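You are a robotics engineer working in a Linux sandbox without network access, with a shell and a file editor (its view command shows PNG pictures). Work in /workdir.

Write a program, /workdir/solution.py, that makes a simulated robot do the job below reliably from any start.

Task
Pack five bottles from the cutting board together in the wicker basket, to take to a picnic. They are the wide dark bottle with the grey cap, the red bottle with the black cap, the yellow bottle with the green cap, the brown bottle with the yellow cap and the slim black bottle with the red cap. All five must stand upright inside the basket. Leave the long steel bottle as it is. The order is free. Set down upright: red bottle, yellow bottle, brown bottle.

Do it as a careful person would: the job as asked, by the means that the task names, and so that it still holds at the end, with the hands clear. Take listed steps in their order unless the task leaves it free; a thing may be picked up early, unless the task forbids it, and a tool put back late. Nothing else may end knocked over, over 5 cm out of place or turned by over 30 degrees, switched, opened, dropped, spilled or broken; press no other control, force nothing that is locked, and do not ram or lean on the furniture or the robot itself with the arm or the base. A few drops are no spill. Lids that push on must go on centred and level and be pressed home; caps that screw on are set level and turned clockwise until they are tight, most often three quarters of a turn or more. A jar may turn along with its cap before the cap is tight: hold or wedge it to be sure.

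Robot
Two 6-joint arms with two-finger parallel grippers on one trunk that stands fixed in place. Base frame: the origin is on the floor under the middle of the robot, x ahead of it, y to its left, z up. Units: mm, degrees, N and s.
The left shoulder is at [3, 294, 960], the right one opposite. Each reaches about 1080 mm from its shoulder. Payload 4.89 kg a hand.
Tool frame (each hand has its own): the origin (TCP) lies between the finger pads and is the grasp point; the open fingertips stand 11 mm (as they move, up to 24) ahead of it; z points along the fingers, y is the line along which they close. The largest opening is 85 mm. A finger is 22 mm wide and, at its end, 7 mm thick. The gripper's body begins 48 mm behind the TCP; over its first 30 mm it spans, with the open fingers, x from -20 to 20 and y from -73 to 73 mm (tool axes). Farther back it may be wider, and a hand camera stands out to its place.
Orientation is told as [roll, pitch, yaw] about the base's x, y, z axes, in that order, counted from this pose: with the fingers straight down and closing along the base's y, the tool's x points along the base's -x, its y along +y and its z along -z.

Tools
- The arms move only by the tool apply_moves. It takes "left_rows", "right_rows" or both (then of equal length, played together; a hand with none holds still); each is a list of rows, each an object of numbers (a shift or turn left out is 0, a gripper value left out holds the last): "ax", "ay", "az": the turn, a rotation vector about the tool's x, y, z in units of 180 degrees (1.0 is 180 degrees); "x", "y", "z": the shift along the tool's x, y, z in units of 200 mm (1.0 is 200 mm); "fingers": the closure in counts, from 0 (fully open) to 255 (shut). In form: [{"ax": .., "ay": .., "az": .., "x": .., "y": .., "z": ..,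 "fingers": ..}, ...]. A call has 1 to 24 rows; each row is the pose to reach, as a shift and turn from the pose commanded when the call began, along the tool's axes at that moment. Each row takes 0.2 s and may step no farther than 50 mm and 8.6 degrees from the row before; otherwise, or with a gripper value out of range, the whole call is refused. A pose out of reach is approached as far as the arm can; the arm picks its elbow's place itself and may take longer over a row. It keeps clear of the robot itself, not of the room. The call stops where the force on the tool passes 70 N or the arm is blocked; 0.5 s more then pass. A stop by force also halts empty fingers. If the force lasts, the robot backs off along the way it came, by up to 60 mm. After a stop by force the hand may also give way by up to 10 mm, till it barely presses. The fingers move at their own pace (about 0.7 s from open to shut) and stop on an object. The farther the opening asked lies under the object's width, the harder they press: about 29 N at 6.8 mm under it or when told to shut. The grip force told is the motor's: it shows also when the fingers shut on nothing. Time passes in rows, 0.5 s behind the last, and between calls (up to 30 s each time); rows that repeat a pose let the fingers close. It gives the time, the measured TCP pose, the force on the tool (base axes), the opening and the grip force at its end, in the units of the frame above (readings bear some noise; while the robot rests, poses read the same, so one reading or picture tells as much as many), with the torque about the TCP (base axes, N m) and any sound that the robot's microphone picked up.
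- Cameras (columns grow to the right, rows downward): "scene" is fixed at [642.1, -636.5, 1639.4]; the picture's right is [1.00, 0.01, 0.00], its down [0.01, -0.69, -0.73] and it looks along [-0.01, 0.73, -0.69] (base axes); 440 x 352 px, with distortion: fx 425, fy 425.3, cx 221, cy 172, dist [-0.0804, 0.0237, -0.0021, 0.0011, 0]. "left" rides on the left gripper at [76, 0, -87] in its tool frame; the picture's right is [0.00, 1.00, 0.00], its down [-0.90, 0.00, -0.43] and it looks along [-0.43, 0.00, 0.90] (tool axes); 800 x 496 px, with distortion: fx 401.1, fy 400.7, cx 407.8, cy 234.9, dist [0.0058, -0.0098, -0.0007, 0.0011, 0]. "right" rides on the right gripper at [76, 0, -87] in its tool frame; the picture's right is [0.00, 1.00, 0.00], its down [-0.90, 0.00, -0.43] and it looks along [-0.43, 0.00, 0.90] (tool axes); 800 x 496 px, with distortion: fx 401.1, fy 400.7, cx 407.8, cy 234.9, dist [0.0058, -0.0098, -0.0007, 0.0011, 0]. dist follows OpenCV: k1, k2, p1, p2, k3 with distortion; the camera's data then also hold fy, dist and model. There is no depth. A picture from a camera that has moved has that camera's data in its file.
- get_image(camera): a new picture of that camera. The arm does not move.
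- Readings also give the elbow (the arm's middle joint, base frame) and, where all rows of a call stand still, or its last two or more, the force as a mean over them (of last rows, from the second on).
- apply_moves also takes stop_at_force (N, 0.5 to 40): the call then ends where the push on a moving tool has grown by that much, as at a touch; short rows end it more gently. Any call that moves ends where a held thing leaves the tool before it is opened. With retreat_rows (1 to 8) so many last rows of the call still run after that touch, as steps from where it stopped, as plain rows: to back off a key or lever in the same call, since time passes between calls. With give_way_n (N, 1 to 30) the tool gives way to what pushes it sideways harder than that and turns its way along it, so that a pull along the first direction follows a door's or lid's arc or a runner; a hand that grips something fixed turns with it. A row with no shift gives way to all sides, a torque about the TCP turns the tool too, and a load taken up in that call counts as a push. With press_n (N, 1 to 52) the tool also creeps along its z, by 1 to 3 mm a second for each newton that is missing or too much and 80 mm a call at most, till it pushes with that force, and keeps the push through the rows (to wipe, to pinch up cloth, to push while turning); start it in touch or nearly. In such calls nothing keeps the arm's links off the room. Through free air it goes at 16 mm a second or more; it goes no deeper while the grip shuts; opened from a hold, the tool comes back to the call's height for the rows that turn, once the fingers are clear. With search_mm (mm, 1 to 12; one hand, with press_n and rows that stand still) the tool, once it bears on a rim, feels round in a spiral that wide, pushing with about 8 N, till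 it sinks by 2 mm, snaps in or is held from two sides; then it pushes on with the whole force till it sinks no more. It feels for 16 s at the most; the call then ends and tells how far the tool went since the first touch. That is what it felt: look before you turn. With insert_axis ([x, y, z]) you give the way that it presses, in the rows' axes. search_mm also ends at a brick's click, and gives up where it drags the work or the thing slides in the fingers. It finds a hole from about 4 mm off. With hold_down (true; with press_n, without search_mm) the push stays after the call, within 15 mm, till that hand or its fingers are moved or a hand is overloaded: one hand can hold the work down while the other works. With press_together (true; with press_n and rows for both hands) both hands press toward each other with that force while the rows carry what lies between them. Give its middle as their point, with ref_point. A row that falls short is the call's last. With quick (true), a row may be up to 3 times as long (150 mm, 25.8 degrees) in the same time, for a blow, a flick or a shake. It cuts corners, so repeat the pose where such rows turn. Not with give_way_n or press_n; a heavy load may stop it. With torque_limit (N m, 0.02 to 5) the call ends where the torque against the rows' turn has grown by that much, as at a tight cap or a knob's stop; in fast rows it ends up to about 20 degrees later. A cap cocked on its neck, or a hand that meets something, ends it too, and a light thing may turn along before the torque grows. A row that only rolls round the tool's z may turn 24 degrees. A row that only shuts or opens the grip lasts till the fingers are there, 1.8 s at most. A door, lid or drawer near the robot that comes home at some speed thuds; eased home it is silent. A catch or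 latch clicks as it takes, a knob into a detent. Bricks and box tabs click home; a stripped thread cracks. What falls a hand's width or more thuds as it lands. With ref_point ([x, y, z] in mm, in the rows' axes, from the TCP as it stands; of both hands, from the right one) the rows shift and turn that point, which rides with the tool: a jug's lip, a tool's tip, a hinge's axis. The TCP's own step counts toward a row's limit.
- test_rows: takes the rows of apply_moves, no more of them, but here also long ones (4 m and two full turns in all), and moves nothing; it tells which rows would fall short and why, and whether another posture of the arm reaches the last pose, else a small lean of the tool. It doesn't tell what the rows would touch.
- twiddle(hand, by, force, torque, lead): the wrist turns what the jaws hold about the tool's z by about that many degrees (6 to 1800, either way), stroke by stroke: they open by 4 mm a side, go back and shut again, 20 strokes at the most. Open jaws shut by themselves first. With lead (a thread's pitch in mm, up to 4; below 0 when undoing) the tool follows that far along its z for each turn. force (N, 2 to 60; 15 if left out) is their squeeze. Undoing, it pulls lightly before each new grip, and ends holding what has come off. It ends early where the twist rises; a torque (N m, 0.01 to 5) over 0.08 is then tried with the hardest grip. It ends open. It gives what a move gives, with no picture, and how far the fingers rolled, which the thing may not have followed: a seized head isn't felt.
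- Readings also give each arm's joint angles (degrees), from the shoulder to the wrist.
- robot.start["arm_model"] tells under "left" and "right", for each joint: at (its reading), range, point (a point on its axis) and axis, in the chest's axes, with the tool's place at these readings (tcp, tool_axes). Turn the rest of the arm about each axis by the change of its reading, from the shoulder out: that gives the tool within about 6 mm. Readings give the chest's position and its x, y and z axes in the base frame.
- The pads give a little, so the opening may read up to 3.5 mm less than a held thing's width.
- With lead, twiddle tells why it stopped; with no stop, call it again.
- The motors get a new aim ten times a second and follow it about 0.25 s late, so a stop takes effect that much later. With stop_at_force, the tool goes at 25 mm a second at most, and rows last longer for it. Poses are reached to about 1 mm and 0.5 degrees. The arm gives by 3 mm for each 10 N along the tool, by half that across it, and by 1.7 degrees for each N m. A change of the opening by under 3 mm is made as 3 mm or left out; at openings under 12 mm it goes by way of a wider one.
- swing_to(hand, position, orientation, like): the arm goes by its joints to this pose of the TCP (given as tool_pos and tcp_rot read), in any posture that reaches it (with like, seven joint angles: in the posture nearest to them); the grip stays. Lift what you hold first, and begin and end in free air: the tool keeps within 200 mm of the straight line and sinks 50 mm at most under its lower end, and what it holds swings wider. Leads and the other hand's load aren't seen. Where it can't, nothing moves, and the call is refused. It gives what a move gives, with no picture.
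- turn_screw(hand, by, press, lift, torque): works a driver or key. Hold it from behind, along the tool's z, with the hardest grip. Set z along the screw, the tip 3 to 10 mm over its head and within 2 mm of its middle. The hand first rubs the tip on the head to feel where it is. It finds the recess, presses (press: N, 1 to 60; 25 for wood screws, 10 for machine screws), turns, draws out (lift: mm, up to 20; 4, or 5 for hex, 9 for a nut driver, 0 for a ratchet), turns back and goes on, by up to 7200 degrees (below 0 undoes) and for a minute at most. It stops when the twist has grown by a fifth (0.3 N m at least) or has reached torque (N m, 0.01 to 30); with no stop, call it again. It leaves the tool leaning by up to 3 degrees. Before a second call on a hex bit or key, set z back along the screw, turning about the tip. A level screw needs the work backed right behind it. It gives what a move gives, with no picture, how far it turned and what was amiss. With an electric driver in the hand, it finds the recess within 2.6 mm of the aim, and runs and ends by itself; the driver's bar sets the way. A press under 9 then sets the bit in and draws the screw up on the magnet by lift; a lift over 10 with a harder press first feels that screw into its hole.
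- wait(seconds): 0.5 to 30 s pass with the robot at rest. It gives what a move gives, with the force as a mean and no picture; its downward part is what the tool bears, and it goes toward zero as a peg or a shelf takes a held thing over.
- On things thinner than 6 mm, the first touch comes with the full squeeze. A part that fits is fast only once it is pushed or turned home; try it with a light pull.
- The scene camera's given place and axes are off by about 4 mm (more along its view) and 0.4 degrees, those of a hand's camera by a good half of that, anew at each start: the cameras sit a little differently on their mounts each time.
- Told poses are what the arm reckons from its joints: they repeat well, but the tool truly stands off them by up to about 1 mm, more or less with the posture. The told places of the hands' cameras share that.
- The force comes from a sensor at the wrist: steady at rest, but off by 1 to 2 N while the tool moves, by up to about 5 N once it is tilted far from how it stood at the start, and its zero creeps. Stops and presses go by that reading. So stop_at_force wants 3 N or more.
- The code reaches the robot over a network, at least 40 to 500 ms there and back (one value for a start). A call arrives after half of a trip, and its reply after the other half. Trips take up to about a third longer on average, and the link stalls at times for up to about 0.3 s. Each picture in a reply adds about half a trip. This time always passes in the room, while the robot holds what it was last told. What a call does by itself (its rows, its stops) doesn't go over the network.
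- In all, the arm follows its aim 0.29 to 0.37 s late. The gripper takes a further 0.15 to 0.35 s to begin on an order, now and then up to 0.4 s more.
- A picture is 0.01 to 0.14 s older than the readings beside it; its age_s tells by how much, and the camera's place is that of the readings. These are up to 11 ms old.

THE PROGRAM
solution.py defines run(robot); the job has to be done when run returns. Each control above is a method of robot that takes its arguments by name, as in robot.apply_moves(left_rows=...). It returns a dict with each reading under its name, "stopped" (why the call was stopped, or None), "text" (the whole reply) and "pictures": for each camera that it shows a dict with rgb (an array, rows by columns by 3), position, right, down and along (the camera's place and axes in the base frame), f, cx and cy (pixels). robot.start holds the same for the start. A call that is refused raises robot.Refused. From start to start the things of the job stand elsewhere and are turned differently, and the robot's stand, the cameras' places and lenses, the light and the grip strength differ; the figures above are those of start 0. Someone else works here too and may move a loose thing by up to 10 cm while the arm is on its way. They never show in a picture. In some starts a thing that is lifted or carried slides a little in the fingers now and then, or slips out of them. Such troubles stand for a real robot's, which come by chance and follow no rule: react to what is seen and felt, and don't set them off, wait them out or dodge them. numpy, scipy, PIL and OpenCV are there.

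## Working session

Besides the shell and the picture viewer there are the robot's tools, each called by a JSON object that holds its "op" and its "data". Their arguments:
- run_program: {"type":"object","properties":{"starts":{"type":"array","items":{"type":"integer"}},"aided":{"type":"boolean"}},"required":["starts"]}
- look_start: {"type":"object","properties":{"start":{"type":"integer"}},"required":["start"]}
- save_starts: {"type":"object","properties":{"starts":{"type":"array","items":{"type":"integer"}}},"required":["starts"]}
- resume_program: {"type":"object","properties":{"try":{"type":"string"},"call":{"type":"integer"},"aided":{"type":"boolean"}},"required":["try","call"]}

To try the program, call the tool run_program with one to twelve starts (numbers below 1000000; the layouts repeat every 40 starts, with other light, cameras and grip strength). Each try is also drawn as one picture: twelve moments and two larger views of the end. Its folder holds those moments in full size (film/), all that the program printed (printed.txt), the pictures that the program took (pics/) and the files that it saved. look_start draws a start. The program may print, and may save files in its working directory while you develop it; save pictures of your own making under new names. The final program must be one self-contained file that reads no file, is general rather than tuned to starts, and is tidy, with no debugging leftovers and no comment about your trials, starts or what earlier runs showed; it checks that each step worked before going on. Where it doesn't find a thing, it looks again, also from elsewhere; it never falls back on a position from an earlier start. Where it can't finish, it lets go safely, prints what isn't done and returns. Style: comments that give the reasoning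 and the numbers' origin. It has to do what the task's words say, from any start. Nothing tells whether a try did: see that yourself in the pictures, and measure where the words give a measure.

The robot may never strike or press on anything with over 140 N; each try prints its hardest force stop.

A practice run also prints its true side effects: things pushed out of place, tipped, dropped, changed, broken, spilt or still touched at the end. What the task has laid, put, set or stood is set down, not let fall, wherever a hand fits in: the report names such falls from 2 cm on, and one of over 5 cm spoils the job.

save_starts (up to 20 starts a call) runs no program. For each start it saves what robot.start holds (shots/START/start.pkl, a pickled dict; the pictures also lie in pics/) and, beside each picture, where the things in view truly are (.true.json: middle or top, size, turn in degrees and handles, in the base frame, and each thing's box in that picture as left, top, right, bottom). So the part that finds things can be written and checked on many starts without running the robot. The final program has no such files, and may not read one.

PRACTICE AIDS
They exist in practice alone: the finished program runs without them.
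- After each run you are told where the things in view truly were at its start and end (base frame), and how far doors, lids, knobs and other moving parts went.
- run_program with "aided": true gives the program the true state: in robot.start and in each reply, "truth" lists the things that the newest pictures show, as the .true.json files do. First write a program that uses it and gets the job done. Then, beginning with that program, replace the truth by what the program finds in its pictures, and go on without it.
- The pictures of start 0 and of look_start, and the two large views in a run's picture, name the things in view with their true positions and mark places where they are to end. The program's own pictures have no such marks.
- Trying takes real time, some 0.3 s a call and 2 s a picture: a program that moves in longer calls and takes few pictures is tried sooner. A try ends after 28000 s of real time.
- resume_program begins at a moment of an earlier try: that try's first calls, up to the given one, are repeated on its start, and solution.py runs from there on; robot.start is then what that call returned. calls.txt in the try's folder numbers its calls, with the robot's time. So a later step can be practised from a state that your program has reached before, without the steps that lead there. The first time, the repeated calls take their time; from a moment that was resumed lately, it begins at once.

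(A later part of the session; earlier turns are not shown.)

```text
    [66] apply_moves t=162.8 p=[708.2, -103.2, 1157.4] o=[0.1, 10.1, -120.2] w=46.4 g=0.0 F=[-0.3, 0.3, 0.0] T=[-0.02, -0.04, -0.04]  
   wanted [ 708.52582636 -102.54314216] got [ 709. -103. 1089.] 0
NEXT slim black bottle [ 858.   -4. 1114.]
    [68] apply_moves t=165.9 p=[831.2, -35.7, 1176.4] o=[-0.1, 30.0, -129.9] w=55.2 g=0.1 F=[-0.6, -0.2, -0.6] T=[0.07, -0.09, -0.04]  
    [70] apply_moves t=170.4 p=[855.2, -6.4, 1110.7] o=[-0.1, 30.1, -129.9] w=55.2 g=0.0 F=[-0.8, 0.2, 0.1] T=[-0.01, -0.08, -0.08]  
    [72] apply_moves t=173.1 p=[855.3, -6.7, 1110.8] o=[-0.1, 30.1, -129.9] w=31.2 g=23.2 F=[-0.8, -0.2, 0.0] T=[0.06, -0.06, -0.07]  
    [73] apply_moves t=178.1 p=[645.0, -62.5, 1285.7] o=[-0.1, 30.1, -130.0] w=31.2 g=23.0 F=[0.1, 0.3, -4.1] T=[0.02, 0.0, -0.03]  
      truth soy sauce bottle [648.0, -60.0, 1198.0] 0 -106.0 [1108.0, 1289.0] {}
   expected centre [ 647.70470827  -59.8047165  1198.9       ] true [ 648.  -59. 1199.] 0
    [76] apply_moves t=186.4 p=[644.4, -62.2, 1131.2] o=[-0.1, 30.1, -129.9] w=31.2 g=22.8 F=[-0.4, -0.6, -3.3] T=[0.09, -0.03, 0.0]  
      truth soy sauce bottle [647.0, -59.0, 1044.0] 0 -106.0 [954.0, 1134.0] {}
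    [77] apply_moves t=190.1 p=[644.9, -62.6, 1116.7] o=[-0.1, 30.1, -129.9] w=31.2 g=22.9 F=[-0.8, 0.2, -2.7] T=[0.04, -0.09, -0.06] stopped in row 14 (right hand): the force on the tool changed by as much as was asked; the commanded pose now lies on the row's line, as far along as the tool got 
      truth soy sauce bottle [648.0, -60.0, 1029.0] 0 -106.0 [939.0, 1120.0] {}
   goal z 1115.9282032302756
    [79] apply_moves t=192.2 p=[645.0, -62.5, 1116.8] o=[-0.1, 30.1, -129.9] w=46.4 g=0.1 F=[-0.4, 0.2, -0.7] T=[0.04, -0.09, -0.05]  
    [80] apply_moves t=193.9 p=[644.6, -62.5, 1186.7] o=[-0.1, 30.1, -129.9] w=46.4 g=0.1 F=[-0.7, 0.2, -0.8] T=[0.04, -0.12, -0.08]  
   wanted [647.60415912 -59.0452432 ] got [ 648.  -60. 1119.] 0
    [82] apply_moves t=197.7 p=[674.6, -177.0, 1280.1] o=[0.0, 29.9, -134.7] w=84.4 g=0.1 F=[-1.4, 0.9, -0.7] T=[-0.04, -0.18, -0.16]

start 4: the program ran to its end; ended at 202 s after 91 calls; force stops 0; side effects: none; picture: runs/004_start4/film.png
truly, at the start (base frame, mm): greens bottle middle [845.0, -133.0, 1005.0], turned 155.0 degrees; woven basket top [680.0, -90.0, 939.0], turned -90.0 degrees; hot sauce bottle middle [862.0, 6.0, 1009.0], turned -76.0 degrees; lemon juice bottle middle [809.0, 156.0, 1004.0], turned -111.0 degrees; sesame oil bottle middle [670.0, 132.0, 1009.0], turned 83.0 degrees; soy sauce bottle middle [795.0, 77.0, 1024.0], turned 88.0 degrees; woven basket middle [680.0, -90.0, 984.0], turned -90.0 degrees; freezer door middle [475.0, 544.0, 1319.0], turned to 0.0 degrees (shut 0.0, open 115.0); greens bottle cap middle [845.0, -133.0, 1072.0], turned 155.0 degrees; cutting board middle [810.0, -8.0, 926.0], turned -90.0 degrees
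truly, at the end (base frame, mm): greens bottle middle [703.0, -66.0, 1011.0], turned 165.0 degrees; woven basket top [680.0, -90.0, 939.0], turned -90.0 degrees; hot sauce bottle middle [643.0, -96.0, 1014.0], turned -26.0 degrees; lemon juice bottle middle [644.0, -149.0, 1009.0], turned -141.0 degrees; sesame oil bottle middle [644.0, -30.0, 1014.0], turned 158.0 degrees; soy sauce bottle middle [710.0, -141.0, 1029.0], turned 78.0 degrees; greens bottle cap middle [703.0, -66.0, 1078.0], turned 165.0 degrees; woven basket middle [680.0, -90.0, 984.0], turned -90.0 degrees; freezer door middle [475.0, 544.0, 1319.0], turned to 0.0 degrees (shut 0.0, open 115.0); cutting board middle [810.0, -8.0, 926.0], turned -90.0 degrees; steel bottle middle [959.0, -44.0, 968.0], turned 0.0 degrees
truly, parts that move: freezer door turns from 0 (shut) to 115 (open) degrees: 0 at the start, 0 to 0 on the way, 0 at the end; faucet spout turns from 0 (shut) to 95 (open) degrees: 0 at the start, 0 to 0 on the way, 0 at the end; faucet lever turns from 0 (shut) to 32 (open) degrees: -0 at the start, -0 to -0 on the way, -0 at the end; disposal switch turns from 0 (shut) to 44 (open) degrees: -0 at the start, -0 to -0 on the way, -0 at the end
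2] o=[0.0, 9.9, -129.8] w=31.2 g=37.9 F=[0.2, -1.3, 0.2] T=[0.19, 0.06, 0.03]  
    [71] apply_moves t=160.3 p=[665.8, 86.0, 1197.0] o=[0.1, 10.2, -129.3] w=0.0 g=30.6 F=[0.2, -0.5, 0.0] T=[0.05, 0.04, 0.01] stopped in row 8 (right hand): the held thing left the tool; the commanded pose is now the measured one 
      truth sesame oil bottle [669.0, 98.0, 1009.0] 0 79.0 [934.0, 1084.0] {}
   expected centre [ 667.38354367   86.40515289 1124.80860118] true [ 669.   98. 1009.] 0
LOST
    [74] apply_moves t=164.1 p=[704.6, -128.2, 1300.5] o=[0.2, 35.0, -134.9] w=84.8 g=0.1 F=[0.0, 0.1, -0.8] T=[0.02, -0.01, -0.03]  
NEXT brown bottle [ 669.   98. 1084.]
    [76] apply_moves t=167.8 p=[659.0, 86.7, 1155.5] o=[0.2, 9.9, -129.8] w=56.0 g=0.0 F=[0.5, -1.2, 0.5] T=[0.15, 0.08, 0.04]  
    [78] apply_moves t=172.2 p=[667.9, 96.6, 1082.0] o=[0.1, 10.0, -129.8] w=56.0 g=0.0 F=[0.2, -0.7, 0.0] T=[0.08, 0.03, 0.03]  
    [80] apply_moves t=174.2 p=[667.9, 96.6, 1082.1] o=[0.2, 10.0, -129.8] w=31.2 g=38.3 F=[0.1, -0.7, 0.1] T=[0.06, 0.0, 0.04]  
    [81] apply_moves t=180.2 p=[645.3, -30.9, 1257.2] o=[-0.2, 9.8, -50.2] w=31.2 g=37.9 F=[0.0, -0.5, -2.3] T=[0.07, 0.0, -0.01]  
      truth sesame oil bottle [644.0, -30.0, 1184.0] 1 158.0 [1109.0, 1260.0] {}
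   expected centre [ 644.12574662  -29.55331767 1184.09408967] true [ 644.  -30. 1184.] 1
    [84] apply_moves t=188.2 p=[645.5, -30.6, 1102.1] o=[-0.2, 9.8, -50.2] w=31.2 g=38.0 F=[0.6, 0.0, -1.5] T=[0.0, 0.06, 0.02]  
      truth sesame oil bottle [644.0, -30.0, 1029.0] 1 158.0 [954.0, 1105.0] {}
    [85] apply_moves t=191.7 p=[645.6, -30.5, 1087.3] o=[-0.2, 9.8, -50.3] w=31.2 g=37.0 F=[0.3, -0.8, -1.6] T=[0.11, 0.04, 0.01] stopped in row 14 (right hand): the force on the tool changed by as much as was asked; the commanded pose now lies on the row's line, as far along as the tool got 
      truth sesame oil bottle [644.0, -30.0, 1015.0] 1 158.0 [939.0, 1090.0] {}
   goal z 1086.8784620240976
    [87] apply_moves t=193.7 p=[645.6, -30.4, 1087.6] o=[-0.2, 9.8, -50.2] w=46.0 g=0.1 F=[0.1, -1.4, 0.2] T=[0.2, 0.02, -0.01]  
      truth sesame oil bottle [644.0, -30.0, 1014.0] 0 158.0 [939.0, 1089.0] {}
    [88] apply_moves t=195.4 p=[644.9, -31.0, 1157.3] o=[-0.2, 9.8, -50.2] w=46.0 g=0.0 F=[0.2, -0.7, 0.1] T=[0.1, 0.03, -0.01]  
   wanted [644.15885697 -29.65885697] got [ 644.  -30. 1089.] 0
    [90] apply_moves t=201.3 p=[675.1, -179.0, 1279.5] o=[0.0, 30.2, -134.8] w=85.2 g=0.2 F=[0.2, -0.4, -0.6] T=[0.05, 0.02, 0.02]

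start 5: the program ran to its end; ended at 247 s after 117 calls; force stops 0; side effects: none; picture: runs/004_start5/film.png
truly, at the start (base frame, mm): greens bottle middle [840.0, -102.0, 1005.0], turned 107.0 degrees; woven basket top [680.0, -40.0, 939.0], turned -90.0 degrees; hot sauce bottle middle [673.0, 122.0, 1009.0], turned -76.0 degrees; lemon juice bottle middle [659.0, 206.0, 1004.0], turned 13.0 degrees; sesame oil bottle middle [868.0, 162.0, 1009.0], turned -11.0 degrees; soy sauce bottle middle [832.0, 69.0, 1024.0], turned 47.0 degrees; woven basket middle [680.0, -40.0, 984.0], turned -90.0 degrees; greens bottle cap middle [840.0, -102.0, 1072.0], turned 107.0 degrees; freezer door middle [475.0, 594.0, 1319.0], turned to 0.0 degrees (shut 0.0, open 115.0)
truly, at the end (base frame, mm): greens bottle middle [702.0, -65.0, 1011.0], turned 165.0 degrees; hot sauce bottle middle [643.0, -34.0, 1014.0], turned -54.0 degrees; lemon juice bottle middle [650.0, 20.0, 1009.0], turned 42.0 degrees; sesame oil bottle middle [872.0, 163.0, 1009.0], turned -14.0 degrees; soy sauce bottle middle [710.0, 10.0, 1029.0], turned 37.0 degrees; greens bottle cap middle [703.0, -65.0, 1078.0], turned 165.0 degrees; woven basket middle [680.0, -40.0, 984.0], turned -90.0 degrees; cutting board middle [810.0, 42.0, 926.0], turned -90.0 degrees; freezer door middle [475.0, 594.0, 1319.0], turned to 0.0 degrees (shut 0.0, open 115.0); steel bottle middle [959.0, 6.0, 968.0], turned 0.0 degrees
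truly, parts that move: freezer door turns from 0 (shut) to 115 (open) degrees: 0 at the start, 0 to 0 on the way, 0 at the end; faucet spout turns from 0 (shut) to 95 (open) degrees: 0 at the start, 0 to 0 on the way, 0 at the end; faucet lever turns from 0 (shut) to 32 (open) degrees: -0 at the start, -0 to -0 on the way, -0 at the end; disposal switch turns from 0 (shut) to 44 (open) degrees: -0 at the start, -0 to -0 on the way, -0 at the end
4] T=[0.06, -0.08, -0.06]  
      truth greens bottle [702.0, -63.0, 1181.0] 0 165.0 [1109.0, 1252.0] {}
      truth greens bottle cap [702.0, -63.0, 1248.0] 0 165.0 [1239.0, 1256.0] {}
   expected centre [ 702.97211387  -62.98055889 1180.61596154] true [ 702.  -63. 1180.] 0
    [100] apply_moves t=216.5 p=[705.0, -68.7, 1095.9] o=[-0.1, 30.3, -70.3] w=58.5 g=26.1 F=[-0.1, -0.7, 0.7] T=[-0.08, -0.07, -0.01]  
      truth greens bottle [703.0, -64.0, 1025.0] 0 165.0 [954.0, 1097.0] {}
      truth greens bottle cap [703.0, -64.0, 1092.0] 0 165.0 [1084.0, 1100.0] {}
    [101] apply_moves t=219.9 p=[704.8, -69.1, 1081.4] o=[-0.1, 30.3, -70.2] w=58.5 g=26.7 F=[0.0, -1.4, 2.8] T=[0.02, -0.07, -0.01] stopped in row 13 (right hand): the force on the tool changed by as much as was asked; the commanded pose now lies on the row's line, as far along as the tool got 
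      truth greens bottle [703.0, -65.0, 1011.0] 0 165.0 [939.0, 1082.0] {}
      truth greens bottle cap [703.0, -65.0, 1078.0] 0 165.0 [1070.0, 1086.0] {}
   goal z 1080.9282032302756
    [103] apply_moves t=222.1 p=[704.9, -69.0, 1081.4] o=[-0.4, 29.9, -70.4] w=72.4 g=0.0 F=[0.1, -1.1, 2.4] T=[0.01, -0.05, -0.01]  
    [104] apply_moves t=223.8 p=[705.1, -68.2, 1150.9] o=[-0.4, 29.9, -70.4] w=72.4 g=0.1 F=[-0.3, -1.9, 2.1] T=[0.12, -0.07, -0.07]  
   wanted [702.91300514 -64.18437848] got [ 702.   -65.  1082.5] 0
NEXT brown bottle [ 868.  162. 1084.]
    [106] apply_moves t=228.9 p=[833.7, 122.0, 1136.5] o=[0.4, 39.8, -129.8] w=55.8 g=0.1 F=[0.7, -2.2, 2.9] T=[0.03, 0.24, 0.19]  
    [108] apply_moves t=233.3 p=[864.3, 158.7, 1079.0] o=[0.4, 39.8, -129.8] w=55.8 g=0.1 F=[0.6, -1.6, 2.6] T=[-0.02, 0.2, 0.14]  
    [110] apply_moves t=235.5 p=[864.3, 158.6, 1079.3] o=[0.4, 39.9, -129.8] w=31.3 g=26.7 F=[0.9, -1.5, 2.7] T=[0.0, 0.23, 0.15]  
    [111] apply_moves t=238.6 p=[843.9, 144.2, 1148.2] o=[0.4, 39.8, -129.8] w=0.0 g=21.1 F=[0.8, -1.0, 2.6] T=[-0.09, 0.23, 0.12] stopped in row 6 (right hand): the held thing left the tool; the commanded pose is now the measured one 
      truth sesame oil bottle [872.0, 163.0, 1009.0] 0 -14.0 [933.0, 1084.0] {}
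   expected centre [ 847.60524599  147.60629643 1077.89130011] true [ 872.  163. 1009.] 0
LOST
    [114] apply_moves t=243.0 p=[705.1, -78.5, 1299.9] o=[0.2, 35.0, -134.6] w=85.3 g=0.1 F=[0.5, -1.6, 1.6] T=[0.07, 0.12, 0.12]  
    [116] apply_moves t=246.6 p=[674.2, -128.9, 1279.9] o=[0.0, 30.0, -135.2] w=85.3 g=0.0 F=[0.1, -0.7, 2.4] T=[-0.04, 0.12, 0.05]

start 6: the program ran to its end; ended at 187 s after 82 calls; force stops 0; side effects: none; picture: runs/004_start6/film.png
truly, at the start (base frame, mm): greens bottle middle [829.0, -33.0, 1005.0], turned 89.0 degrees; woven basket top [680.0, -40.0, 939.0], turned -90.0 degrees; hot sauce bottle middle [645.0, 110.0, 1009.0], turned -90.0 degrees; lemon juice bottle middle [645.0, 195.0, 1004.0], turned -90.0 degrees; sesame oil bottle middle [860.0, 154.0, 1009.0], turned -132.0 degrees; soy sauce bottle middle [770.0, 202.0, 1024.0], turned -7.0 degrees; woven basket middle [680.0, -40.0, 984.0], turned -90.0 degrees; greens bottle cap middle [830.0, -33.0, 1072.0], turned 89.0 degrees; freezer door middle [475.0, 594.0, 1319.0], turned to 0.0 degrees (shut 0.0, open 115.0); sweetener box middle [614.0, -545.0, 992.0], turned -98.0 degrees
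truly, at the end (base frame, mm): greens bottle middle [704.0, -64.0, 1011.0], turned 139.0 degrees; hot sauce bottle middle [643.0, -34.0, 1014.0], turned -70.0 degrees; lemon juice bottle middle [650.0, 20.0, 1009.0], turned -30.0 degrees; sesame oil bottle middle [647.0, -101.0, 1014.0], turned -132.0 degrees; soy sauce bottle middle [710.0, 10.0, 1029.0], turned -18.0 degrees; greens bottle cap middle [704.0, -64.0, 1078.0], turned 139.0 degrees; woven basket middle [680.0, -40.0, 984.0], turned -90.0 degrees; cutting board middle [810.0, 42.0, 926.0], turned -90.0 degrees; freezer door middle [475.0, 594.0, 1319.0], turned to 0.0 degrees (shut 0.0, open 115.0); steel bottle middle [959.0, 6.0, 967.0], turned 1.0 degrees
truly, parts that move: freezer door turns from 0 (shut) to 115 (open) degrees: 0 at the start, 0 to 0 on the way, 0 at the end; faucet spout turns from 0 (shut) to 95 (open) degrees: 0 at the start, 0 to 0 on the way, 0 at the end; disposal switch turns from 0 (shut) to 44 (open) degrees: -0 at the start, -0 to -0 on the way, -0 at the end; faucet lever turns from 0 (shut) to 32 (open) degrees: -0 at the start, -0 to -0 on the way, -0 at the end
[705.0, -68.0, 1081.4] o=[-0.1, 30.2, -70.0] w=72.4 g=0.0 F=[0.7, -0.2, -0.1] T=[0.06, 0.06, 0.04]  
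    [64] apply_moves t=148.0 p=[703.9, -67.1, 1151.0] o=[-0.1, 30.2, -70.0] w=72.4 g=0.1 F=[1.4, -0.2, -0.9] T=[0.13, 0.17, 0.08]  
   wanted [702.91300514 -64.18437848] got [ 704.   -64.  1082.5] 0
NEXT brown bottle [ 860.  154. 1084.]
    [66] apply_moves t=153.0 p=[824.9, 113.8, 1137.3] o=[0.4, 39.9, -129.6] w=55.6 g=0.1 F=[1.5, 0.7, 0.0] T=[-0.09, 0.13, -0.02]  
    [68] apply_moves t=157.5 p=[855.6, 150.9, 1079.8] o=[0.4, 39.9, -129.6] w=55.6 g=0.1 F=[2.1, 1.3, -0.1] T=[-0.14, 0.2, 0.02]  
    [70] apply_moves t=160.2 p=[855.6, 150.7, 1080.1] o=[0.4, 39.9, -129.6] w=30.0 g=45.2 F=[1.9, 0.9, 0.4] T=[-0.11, 0.21, 0.01]  
      truth sesame oil bottle [859.0, 155.0, 1009.0] 1 -132.0 [933.0, 1084.0] {}
    [71] apply_moves t=166.7 p=[640.3, -103.3, 1294.6] o=[0.3, 39.9, -129.6] w=30.0 g=44.9 F=[2.0, 0.5, -1.9] T=[-0.06, 0.23, 0.05]  
      truth sesame oil bottle [644.0, -99.0, 1223.0] 1 -132.0 [1148.0, 1299.0] {}
    [72] apply_moves t=168.2 p=[639.9, -103.5, 1255.5] o=[0.4, 40.0, -129.6] w=30.0 g=44.9 F=[1.6, 0.9, -1.8] T=[-0.12, 0.19, 0.0]  
      truth sesame oil bottle [644.0, -100.0, 1184.0] 1 -132.0 [1108.0, 1259.0] {}
   expected centre [ 644.295656   -100.20525099 1184.40932696] true [ 644. -100. 1184.] 1
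    [75] apply_moves t=176.2 p=[641.4, -104.0, 1100.2] o=[0.4, 39.9, -129.6] w=30.0 g=44.8 F=[1.7, 0.9, -2.2] T=[-0.1, 0.17, 0.01]  
      truth sesame oil bottle [645.0, -100.0, 1029.0] 1 -132.0 [953.0, 1104.0] {}
    [76] apply_moves t=179.6 p=[642.1, -104.2, 1086.0] o=[0.3, 40.0, -129.7] w=30.0 g=44.8 F=[2.4, 1.4, 0.7] T=[-0.09, 0.26, 0.03] stopped in row 13 (right hand): the force on the tool changed by as much as was asked; the commanded pose now lies on the row's line, as far along as the tool got 
      truth sesame oil bottle [646.0, -100.0, 1015.0] 1 -132.0 [939.0, 1090.0] {}
   goal z 1085.1283555449518
    [78] apply_moves t=181.7 p=[642.0, -104.2, 1086.0] o=[0.3, 40.0, -129.7] w=45.6 g=0.0 F=[2.3, 0.8, 0.8] T=[-0.15, 0.27, 0.05]  
      truth sesame oil bottle [647.0, -101.0, 1014.0] 0 -132.0 [939.0, 1089.0] {}
    [79] apply_moves t=183.4 p=[641.1, -104.3, 1156.2] o=[0.3, 40.0, -129.7] w=45.6 g=0.1 F=[2.1, 0.7, -0.7] T=[-0.05, 0.17, 0.02]  
   wanted [644.51813692 -99.98186308] got [ 647. -101. 1089.] 0
    [81] apply_moves t=186.5 p=[673.7, -127.3, 1280.0] o=[0.1, 29.7, -135.0] w=84.8 g=0.0 F=[1.8, 0.5, -0.2] T=[-0.09, 0.2, 0.01]

start 7: the program ran to its end; ended at 157 s after 81 calls; force stops 0; side effects: none; picture: runs/004_start7/film.png
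truly, at the start (base frame, mm): greens bottle middle [858.0, -180.0, 1005.0], turned 77.0 degrees; woven basket top [680.0, -140.0, 939.0], turned -90.0 degrees; hot sauce bottle middle [685.0, 16.0, 1009.0], turned -173.0 degrees; lemon juice bottle middle [868.0, 82.0, 1004.0], turned -111.0 degrees; sesame oil bottle middle [648.0, 112.0, 1009.0], turned -96.0 degrees; soy sauce bottle middle [816.0, -50.0, 1024.0], turned 128.0 degrees; woven basket middle [680.0, -140.0, 984.0], turned -90.0 degrees; freezer door middle [475.0, 494.0, 1319.0], turned to 0.0 degrees (shut 0.0, open 115.0); greens bottle cap middle [859.0, -180.0, 1072.0], turned 77.0 degrees
truly, at the end (base frame, mm): greens bottle middle [704.0, -165.0, 1011.0], turned 77.0 degrees; hot sauce bottle middle [643.0, -141.0, 1014.0], turned -103.0 degrees; lemon juice bottle middle [711.0, -81.0, 1009.0], turned -104.0 degrees; sesame oil bottle middle [644.0, -200.0, 1014.0], turned -124.0 degrees; soy sauce bottle middle [650.0, -84.0, 1029.0], turned 140.0 degrees; greens bottle cap middle [704.0, -165.0, 1078.0], turned 77.0 degrees; woven basket middle [680.0, -140.0, 984.0], turned -90.0 degrees; freezer door middle [475.0, 494.0, 1319.0], turned to 0.0 degrees (shut 0.0, open 115.0); cutting board middle [810.0, -58.0, 926.0], turned -90.0 degrees; steel bottle middle [958.0, -94.0, 968.0], turned 0.0 degrees
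truly, parts that move: freezer door turns from 0 (shut) to 115 (open) degrees: 0 at the start, 0 to 0 on the way, 0 at the end; faucet spout turns from 0 (shut) to 95 (open) degrees: 0 at the start, 0 to 0 on the way, 0 at the end; faucet lever turns from 0 (shut) to 32 (open) degrees: -0 at the start, -0 to -0 on the way, -0 at the end
: the force on the tool changed by as much as was asked; the commanded pose now lies on the row's line, as far along as the tool got 
      truth hot sauce bottle [643.0, -140.0, 1015.0] 1 -103.0 [939.0, 1090.0] {}
   goal z 1086.8784620240976
    [63] apply_moves t=126.0 p=[643.6, -140.7, 1087.6] o=[0.1, 9.8, -50.1] w=46.0 g=0.0 F=[0.3, -0.4, 0.0] T=[0.03, 0.03, -0.03]  
      truth hot sauce bottle [644.0, -140.0, 1014.0] 0 -103.0 [939.0, 1089.0] {}
    [64] apply_moves t=127.5 p=[643.7, -140.8, 1157.3] o=[0.1, 9.7, -50.1] w=46.0 g=0.0 F=[0.3, -0.5, -0.4] T=[0.08, 0.06, -0.03]  
   wanted [ 641.82111458 -140.52856102] got [ 643. -141. 1089.] 0
NEXT slim black bottle [ 816.  -50. 1114.]
    [66] apply_moves t=131.9 p=[789.4, -82.4, 1175.6] o=[-0.2, 29.9, -129.8] w=56.0 g=0.1 F=[-0.9, -0.8, -0.5] T=[0.1, -0.19, -0.01]  
    [68] apply_moves t=135.7 p=[813.1, -53.3, 1110.9] o=[-0.2, 29.9, -129.8] w=56.0 g=0.1 F=[-1.0, -0.8, -0.4] T=[0.09, -0.18, -0.01]  
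    [70] apply_moves t=137.2 p=[813.2, -53.4, 1111.2] o=[-0.2, 29.9, -129.9] w=31.2 g=43.4 F=[-0.5, -1.0, -0.5] T=[0.09, -0.13, 0.0]  
    [71] apply_moves t=141.9 p=[648.2, -87.8, 1286.1] o=[-0.2, 30.0, -120.2] w=31.2 g=43.4 F=[-0.3, -0.5, -4.2] T=[0.08, -0.09, 0.0]  
      truth soy sauce bottle [650.0, -83.0, 1195.0] 0 139.0 [1105.0, 1285.0] {}
   expected centre [ 650.38464423  -83.98106738 1198.9076829 ] true [ 650.  -83. 1195.] 0
    [74] apply_moves t=148.9 p=[647.7, -88.4, 1130.7] o=[-0.2, 30.1, -120.2] w=31.2 g=43.9 F=[-0.3, -0.7, -3.6] T=[0.06, -0.07, 0.02]  
      truth soy sauce bottle [649.0, -85.0, 1037.0] 1 140.0 [947.0, 1127.0] {}
    [75] apply_moves t=151.2 p=[647.5, -87.8, 1123.4] o=[-0.2, 30.0, -120.2] w=31.2 g=44.1 F=[-0.6, -0.7, -3.1] T=[0.07, -0.16, 0.0] stopped in row 9 (right hand): the force on the tool changed by as much as was asked; the commanded pose now lies on the row's line, as far along as the tool got 
      truth soy sauce bottle [649.0, -84.0, 1030.0] 0 140.0 [939.0, 1120.0] {}
   goal z 1115.9282032302756
    [77] apply_moves t=152.6 p=[647.5, -87.8, 1123.5] o=[-0.2, 30.0, -120.2] w=46.4 g=0.1 F=[-0.8, -0.6, -0.4] T=[0.09, -0.14, -0.01]  
    [78] apply_moves t=154.0 p=[647.7, -87.9, 1193.1] o=[-0.2, 30.0, -120.2] w=46.4 g=0.0 F=[-0.6, -0.6, -1.3] T=[0.13, -0.15, -0.03]  
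   wanted [650.08277265 -83.46716739] got [ 650.  -84. 1119.] 0
    [80] apply_moves t=157.2 p=[675.9, -228.5, 1279.5] o=[-0.3, 30.1, -134.9] w=85.2 g=0.2 F=[-1.1, -0.1, -1.1] T=[0.06, -0.24, -0.03]

start 8: the program ran to its end; ended at 179 s after 82 calls; force stops 0; side effects: none; picture: runs/004_start8/film.png
truly, at the start (base frame, mm): greens bottle middle [821.0, -81.0, 1005.0], turned 15.0 degrees; woven basket top [680.0, -140.0, 939.0], turned -90.0 degrees; hot sauce bottle middle [665.0, 12.0, 1009.0], turned 148.0 degrees; lemon juice bottle middle [645.0, 95.0, 1004.0], turned -90.0 degrees; sesame oil bottle middle [759.0, 50.0, 1009.0], turned 145.0 degrees; soy sauce bottle middle [858.0, 34.0, 1024.0], turned 34.0 degrees; woven basket middle [680.0, -140.0, 984.0], turned -90.0 degrees; freezer door middle [475.0, 494.0, 1319.0], turned to 0.0 degrees (shut 0.0, open 115.0); greens bottle cap middle [822.0, -81.0, 1072.0], turned 15.0 degrees
truly, at the end (base frame, mm): greens bottle middle [657.0, -164.0, 1011.0], turned 5.0 degrees; hot sauce bottle middle [719.0, -137.0, 1014.0], turned 175.0 degrees; lemon juice bottle middle [713.0, -82.0, 1009.0], turned -120.0 degrees; sesame oil bottle middle [717.0, -200.0, 1014.0], turned -142.0 degrees; soy sauce bottle middle [652.0, -89.0, 1029.0], turned 44.0 degrees; greens bottle cap middle [658.0, -164.0, 1078.0], turned 5.0 degrees; woven basket middle [680.0, -140.0, 984.0], turned -90.0 degrees; freezer door middle [475.0, 494.0, 1319.0], turned to 0.0 degrees (shut 0.0, open 115.0); cutting board middle [810.0, -58.0, 926.0], turned -90.0 degrees; steel bottle middle [959.0, -94.0, 967.0], turned 1.0 degrees
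truly, parts that move: freezer door turns from 0 (shut) to 115 (open) degrees: 0 at the start, 0 to 0 on the way, 0 at the end; faucet spout turns from 0 (shut) to 95 (open) degrees: 0 at the start, 0 to 0 on the way, 0 at the end; faucet lever turns from 0 (shut) to 32 (open) degrees: -0 at the start, -0 to -0 on the way, -0 at the end
 p=[651.3, -93.2, 1116.4] o=[-0.3, 29.8, -120.3] w=46.4 g=0.1 F=[0.4, -0.8, 0.5] T=[0.09, 0.02, 0.09]  
      truth soy sauce bottle [652.0, -89.0, 1029.0] 0 44.0 [939.0, 1119.0] {}
    [64] apply_moves t=141.3 p=[650.9, -93.3, 1186.7] o=[-0.3, 29.8, -120.3] w=46.4 g=0.1 F=[-0.2, -0.8, -0.1] T=[0.11, -0.06, 0.04]  
   wanted [652.32182344 -89.54907813] got [ 652.  -89. 1119.] 0
NEXT brown bottle [ 759.   50. 1084.]
    [66] apply_moves t=144.1 p=[749.1, 38.6, 1156.7] o=[0.2, 10.1, -130.1] w=56.3 g=0.1 F=[0.3, -0.7, 0.1] T=[0.09, 0.01, 0.04]  
    [68] apply_moves t=148.2 p=[757.9, 48.4, 1082.3] o=[0.2, 10.1, -130.1] w=56.3 g=0.0 F=[0.0, -0.2, 0.2] T=[0.03, -0.03, 0.03]  
    [70] apply_moves t=150.7 p=[758.0, 48.4, 1082.6] o=[0.2, 10.2, -130.1] w=29.9 g=42.2 F=[-0.1, -0.2, 1.0] T=[0.03, -0.07, 0.03]  
    [71] apply_moves t=154.7 p=[666.1, -12.9, 1301.7] o=[0.2, 10.1, -130.1] w=29.9 g=42.1 F=[0.7, -0.2, -1.9] T=[0.04, 0.08, 0.02]  
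      truth sesame oil bottle [668.0, -11.0, 1228.0] 0 145.0 [1153.0, 1303.0] {}
    [72] apply_moves t=159.4 p=[716.2, -202.1, 1256.5] o=[0.3, 10.1, -60.1] w=29.9 g=42.1 F=[0.5, 0.3, -1.7] T=[-0.04, 0.05, 0.03]  
      truth sesame oil bottle [716.0, -201.0, 1180.0] 1 -143.0 [1105.0, 1256.0] {}
   expected centre [ 715.03567076 -200.61179944 1182.89627952] true [ 716. -201. 1181.] 1
    [75] apply_moves t=167.0 p=[716.6, -200.7, 1102.1] o=[0.3, 10.1, -60.1] w=29.9 g=42.1 F=[0.4, 0.3, -1.5] T=[-0.03, 0.04, 0.05]  
      truth sesame oil bottle [716.0, -200.0, 1026.0] 1 -143.0 [950.0, 1101.0] {}
    [76] apply_moves t=169.9 p=[716.5, -200.6, 1090.5] o=[0.3, 10.1, -60.1] w=29.9 g=41.7 F=[0.2, 0.2, -1.6] T=[-0.02, 0.03, 0.04] stopped in row 11 (right hand): the force on the tool changed by as much as was asked; the commanded pose now lies on the row's line, as far along as the tool got 
      truth sesame oil bottle [716.0, -200.0, 1014.0] 1 -143.0 [939.0, 1090.0] {}
   goal z 1086.8784620240976
    [78] apply_moves t=171.6 p=[716.5, -200.5, 1090.8] o=[0.4, 10.1, -60.1] w=46.1 g=0.1 F=[0.4, 0.1, 0.2] T=[0.0, 0.05, 0.05]  
      truth sesame oil bottle [717.0, -200.0, 1014.0] 0 -142.0 [939.0, 1089.0] {}
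    [79] apply_moves t=173.2 p=[716.2, -200.6, 1160.3] o=[0.4, 10.0, -60.1] w=46.1 g=0.1 F=[-0.1, -0.2, -0.5] T=[0.03, -0.03, -0.01]  
   wanted [ 715.84264631 -200.34264631] got [ 717. -200. 1089.] 0
    [81] apply_moves t=178.4 p=[674.9, -228.3, 1279.9] o=[0.0, 29.9, -134.8] w=85.3 g=0.0 F=[0.2, -0.8, -0.2] T=[0.13, -0.01, 0.07]

start 9: the program ran to its end; ended at 176 s after 81 calls; force stops 0; side effects: none; picture: runs/004_start9/film.png
truly, at the start (base frame, mm): greens bottle middle [848.0, -104.0, 1005.0], turned -67.0 degrees; woven basket top [680.0, -90.0, 939.0], turned -90.0 degrees; hot sauce bottle middle [645.0, 60.0, 1009.0], turned -90.0 degrees; lemon juice bottle middle [646.0, 152.0, 1004.0], turned 52.0 degrees; sesame oil bottle middle [735.0, 135.0, 1009.0], turned -90.0 degrees; soy sauce bottle middle [813.0, -5.0, 1024.0], turned 172.0 degrees; freezer door middle [475.0, 544.0, 1319.0], turned to 0.0 degrees (shut 0.0, open 115.0); woven basket middle [680.0, -90.0, 984.0], turned -90.0 degrees
truly, at the end (base frame, mm): greens bottle middle [702.0, -115.0, 1011.0], turned -76.0 degrees; hot sauce bottle middle [640.0, -89.0, 1014.0], turned -20.0 degrees; lemon juice bottle middle [711.0, -31.0, 1009.0], turned 52.0 degrees; sesame oil bottle middle [645.0, -151.0, 1014.0], turned -119.0 degrees; soy sauce bottle middle [651.0, -33.0, 1029.0], turned 172.0 degrees; greens bottle cap middle [702.0, -115.0, 1078.0], turned -76.0 degrees; woven basket middle [680.0, -90.0, 984.0], turned -90.0 degrees; freezer door middle [475.0, 544.0, 1319.0], turned to 0.0 degrees (shut 0.0, open 115.0); cutting board middle [810.0, -8.0, 926.0], turned -90.0 degrees; steel bottle middle [959.0, -43.0, 967.0], turned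 1.0 degrees
truly, parts that move: freezer door turns from 0 (shut) to 115 (open) degrees: 0 at the start, 0 to 0 on the way, 0 at the end; faucet spout turns from 0 (shut) to 95 (open) degrees: 0 at the start, 0 to 0 on the way, 0 at the end; faucet lever turns from 0 (shut) to 32 (open) degrees: -0 at the start, -0 to -0 on the way, -0 at the end
 stopped in row 13 (right hand): the force on the tool changed by as much as was asked; the commanded pose now lies on the row's line, as far along as the tool got 
      truth hot sauce bottle [641.0, -89.0, 1014.0] 1 -20.0 [939.0, 1090.0] {}
   goal z 1086.8784620240976
    [63] apply_moves t=139.8 p=[642.3, -89.9, 1086.8] o=[0.0, 10.1, -50.5] w=46.0 g=0.0 F=[-0.3, -0.4, 0.5] T=[0.04, -0.05, 0.0]  
      truth hot sauce bottle [640.0, -89.0, 1014.0] 0 -20.0 [939.0, 1089.0] {}
    [64] apply_moves t=141.5 p=[642.4, -90.1, 1156.8] o=[-0.1, 10.1, -50.5] w=46.0 g=0.0 F=[-0.3, -0.3, 0.4] T=[0.01, -0.03, -0.01]  
   wanted [641.16225621 -88.9958205 ] got [ 640.  -89. 1089.] 0
NEXT slim black bottle [ 813.   -5. 1114.]
    [66] apply_moves t=146.2 p=[785.8, -36.3, 1175.6] o=[0.3, 29.7, -129.5] w=56.0 g=0.0 F=[-0.1, 1.4, 0.6] T=[-0.25, 0.02, -0.13]  
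    [68] apply_moves t=150.4 p=[809.8, -7.5, 1110.6] o=[0.3, 29.7, -129.5] w=56.0 g=0.0 F=[0.1, 1.3, 0.9] T=[-0.23, 0.05, -0.1]  
    [70] apply_moves t=152.3 p=[809.8, -7.5, 1110.8] o=[0.3, 29.8, -129.5] w=31.2 g=33.4 F=[0.5, 1.2, 1.4] T=[-0.25, 0.09, -0.1]  
    [71] apply_moves t=157.1 p=[648.3, -35.6, 1286.4] o=[0.3, 29.7, -129.5] w=31.2 g=33.4 F=[0.6, 1.6, -2.0] T=[-0.31, 0.16, -0.1]  
      truth soy sauce bottle [651.0, -33.0, 1199.0] 0 172.0 [1109.0, 1290.0] {}
   expected centre [ 651.50354869  -33.0956951  1199.59307575] true [ 651.  -33. 1199.] 0
    [74] apply_moves t=164.8 p=[648.1, -35.6, 1130.5] o=[0.3, 29.7, -129.5] w=31.2 g=32.6 F=[-0.1, 1.6, -1.9] T=[-0.31, 0.07, -0.13]  
      truth soy sauce bottle [651.0, -33.0, 1044.0] 0 172.0 [954.0, 1134.0] {}
    [75] apply_moves t=168.2 p=[647.8, -35.7, 1116.2] o=[0.3, 29.7, -129.5] w=31.2 g=32.6 F=[0.1, 2.0, -0.9] T=[-0.38, 0.1, -0.14] stopped in row 14 (right hand): the force on the tool changed by as much as was asked; the commanded pose now lies on the row's line, as far along as the tool got 
      truth soy sauce bottle [651.0, -33.0, 1029.0] 0 172.0 [939.0, 1120.0] {}
   goal z 1115.9282032302756
    [77] apply_moves t=169.9 p=[647.9, -35.6, 1116.3] o=[0.3, 29.7, -129.5] w=46.4 g=0.1 F=[0.3, 2.0, 1.5] T=[-0.34, 0.12, -0.13]  
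    [78] apply_moves t=171.6 p=[648.0, -35.7, 1185.9] o=[0.2, 29.6, -129.5] w=46.4 g=0.1 F=[0.3, 1.9, 0.7] T=[-0.31, 0.1, -0.14]  
   wanted [650.76519637 -32.76052622] got [ 651.  -33. 1119.] 0
    [80] apply_moves t=175.3 p=[675.0, -178.4, 1279.6] o=[-0.3, 30.3, -135.0] w=85.2 g=0.0 F=[-0.1, 1.9, 1.2] T=[-0.33, 0.08, -0.17]

start 10: the program ran to its end; ended at 164 s after 81 calls; force stops 0; side effects: none; picture: runs/004_start10/film.png
truly, at the start (base frame, mm): greens bottle middle [817.0, -120.0, 1005.0], turned -160.0 degrees; woven basket top [680.0, -40.0, 939.0], turned -90.0 degrees; hot sauce bottle middle [829.0, 172.0, 1009.0], turned -121.0 degrees; lemon juice bottle middle [669.0, 189.0, 1004.0], turned 96.0 degrees; sesame oil bottle middle [857.0, 64.0, 1009.0], turned 116.0 degrees; soy sauce bottle middle [751.0, 154.0, 1024.0], turned -99.0 degrees; dish soap trigger middle [512.0, -878.0, 1143.0], turned to -0.0 degrees (shut 0.0, open 22.0); sweetener box middle [614.0, -545.0, 992.0], turned -98.0 degrees; freezer door middle [475.0, 594.0, 1319.0], turned to 0.0 degrees (shut 0.0, open 115.0); kitchen timer dial middle [452.0, -860.0, 953.0], turned to 0.0 degrees (shut 0.0, open 330.0); dish soap spray bottle middle [525.0, -903.0, 1056.0], turned -152.0 degrees; kitchen timer middle [452.0, -860.0, 927.0], turned -90.0 degrees; woven basket middle [680.0, -40.0, 984.0], turned -90.0 degrees; pasta server middle [704.0, -694.0, 996.0], turned -88.0 degrees
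truly, at the end (base frame, mm): greens bottle middle [705.0, -64.0, 1011.0], turned -90.0 degrees; hot sauce bottle middle [644.0, -34.0, 1014.0], turned -101.0 degrees; lemon juice bottle middle [647.0, 21.0, 1009.0], turned 165.0 degrees; sesame oil bottle middle [646.0, -100.0, 1014.0], turned 106.0 degrees; soy sauce bottle middle [707.0, 11.0, 1029.0], turned -109.0 degrees; greens bottle cap middle [705.0, -64.0, 1078.0], turned -90.0 degrees; woven basket middle [680.0, -40.0, 984.0], turned -90.0 degrees; cutting board middle [810.0, 42.0, 926.0], turned -90.0 degrees; freezer door middle [475.0, 594.0, 1319.0], turned to 0.0 degrees (shut 0.0, open 115.0); steel bottle middle [958.0, 6.0, 968.0], turned -1.0 degrees
truly, parts that move: dish soap trigger turns from 0 (shut) to 22 (open) degrees: -0 at the start, -0 to -0 on the way, -0 at the end; freezer door turns from 0 (shut) to 115 (open) degrees: 0 at the start, 0 to 0 on the way, 0 at the end; kitchen timer dial turns from 0 (shut) to 330 (open) degrees: 0 at the start, 0 to 0 on the way, 0 at the end; faucet spout turns from 0 (shut) to 95 (open) degrees: 0 at the start, 0 to 0 on the way, 0 at the end; disposal switch turns from 0 (shut) to 44 (open) degrees: -0 at the start, -0 to -0 on the way, -0 at the end; faucet lever turns from 0 (shut) to 32 (open) degrees: -0 at the start, -0 to -0 on the way, -0 at the end
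83.0] {}
      truth greens bottle cap [703.0, -64.0, 1078.0] 1 -90.0 [1070.0, 1087.0] {}
      truth steel bottle [958.0, 6.0, 968.0] 90 -1.0 [926.0, 1010.0] {}
   goal z 1080.9282032302756
    [63] apply_moves t=131.0 p=[703.9, -68.4, 1082.4] o=[0.0, 30.0, -69.8] w=72.8 g=0.0 F=[-0.2, 0.2, -1.1] T=[0.02, 0.01, -0.04]  
      truth greens bottle [705.0, -64.0, 1011.0] 0 -90.0 [939.0, 1082.0] {}
      truth greens bottle cap [705.0, -64.0, 1078.0] 0 -90.0 [1070.0, 1086.0] {}
    [64] apply_moves t=132.4 p=[704.2, -68.6, 1151.3] o=[0.0, 30.0, -69.9] w=72.8 g=0.1 F=[0.5, -0.2, -1.3] T=[0.1, 0.09, -0.01]  
   wanted [703.099979   -65.34974018] got [ 705.   -64.  1082.5] 0
NEXT brown bottle [ 857.   64. 1084.]
    [66] apply_moves t=136.9 p=[835.2, 27.6, 1145.7] o=[-0.1, 30.0, -120.1] w=56.1 g=0.1 F=[0.5, 0.0, -0.2] T=[0.01, 0.03, 0.02]  
    [68] apply_moves t=140.8 p=[854.9, 60.5, 1081.1] o=[-0.1, 30.0, -120.1] w=56.1 g=0.1 F=[1.0, -0.3, -0.2] T=[0.03, 0.09, 0.05]  
    [70] apply_moves t=142.8 p=[854.6, 60.6, 1081.2] o=[-0.2, 30.0, -120.1] w=31.2 g=28.0 F=[0.9, 0.0, 0.3] T=[-0.02, 0.09, 0.02]  
    [71] apply_moves t=147.9 p=[642.2, -103.7, 1255.4] o=[0.1, 30.1, -129.9] w=31.2 g=28.1 F=[1.1, -0.1, -1.8] T=[-0.01, 0.14, 0.05]  
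      truth sesame oil bottle [645.0, -101.0, 1183.0] 0 106.0 [1108.0, 1258.0] {}
   expected centre [ 645.13850972 -100.76142933 1183.20890781] true [ 645. -100. 1183.] 0
    [74] apply_moves t=155.1 p=[641.6, -102.7, 1100.5] o=[0.2, 30.1, -129.9] w=31.2 g=27.5 F=[0.9, 0.2, -1.5] T=[-0.06, 0.11, 0.02]  
      truth sesame oil bottle [645.0, -100.0, 1028.0] 0 106.0 [953.0, 1103.0] {}
    [75] apply_moves t=158.3 p=[642.2, -102.7, 1086.7] o=[0.1, 30.1, -129.9] w=31.2 g=28.1 F=[0.7, 0.4, 0.5] T=[-0.04, 0.08, 0.0] stopped in row 13 (right hand): the force on the tool changed by as much as was asked; the commanded pose now lies on the row's line, as far along as the tool got 
      truth sesame oil bottle [646.0, -100.0, 1014.0] 0 106.0 [939.0, 1090.0] {}
   goal z 1085.9282032302756
    [77] apply_moves t=159.7 p=[642.1, -102.7, 1086.7] o=[0.1, 30.1, -129.9] w=46.4 g=0.0 F=[0.8, 0.4, 0.2] T=[-0.07, 0.09, 0.01]  
    [78] apply_moves t=161.2 p=[641.7, -102.6, 1156.6] o=[0.1, 30.1, -129.9] w=46.4 g=0.1 F=[0.9, 0.2, -0.3] T=[-0.02, 0.07, 0.01]  
   wanted [644.87992749 -99.62007251] got [ 646. -100. 1089.] 0
    [80] apply_moves t=163.7 p=[674.4, -128.3, 1279.5] o=[-0.3, 29.9, -135.1] w=85.1 g=0.1 F=[0.7, 0.4, 0.2] T=[-0.07, 0.06, -0.03]

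start 11: the program ran to its end; ended at 119 s after 58 calls; force stops 0; side effects: hot sauce bottle tipped; picture: runs/004_start11/film.png
truly, at the start (base frame, mm): greens bottle middle [847.0, -101.0, 1005.0], turned -113.0 degrees; hot sauce bottle middle [822.0, 204.0, 1009.0], turned -9.0 degrees; lemon juice bottle middle [635.0, 103.0, 1004.0], turned -88.0 degrees; sesame oil bottle middle [659.0, 212.0, 1009.0], turned 163.0 degrees; soy sauce bottle middle [849.0, 111.0, 1024.0], turned 18.0 degrees; dish soap trigger middle [512.0, -878.0, 1143.0], turned to -0.0 degrees (shut 0.0, open 22.0); sweetener box middle [614.0, -545.0, 992.0], turned -98.0 degrees; woven basket middle [680.0, -40.0, 984.0], turned -90.0 degrees; kitchen timer dial middle [452.0, -861.0, 953.0], turned to 0.0 degrees (shut 0.0, open 330.0); freezer door middle [475.0, 594.0, 1319.0], turned to 0.0 degrees (shut 0.0, open 115.0); dish soap spray bottle middle [525.0, -903.0, 1056.0], turned -152.0 degrees; kitchen timer middle [452.0, -860.0, 927.0], turned -90.0 degrees; pasta server middle [704.0, -694.0, 996.0], turned -88.0 degrees
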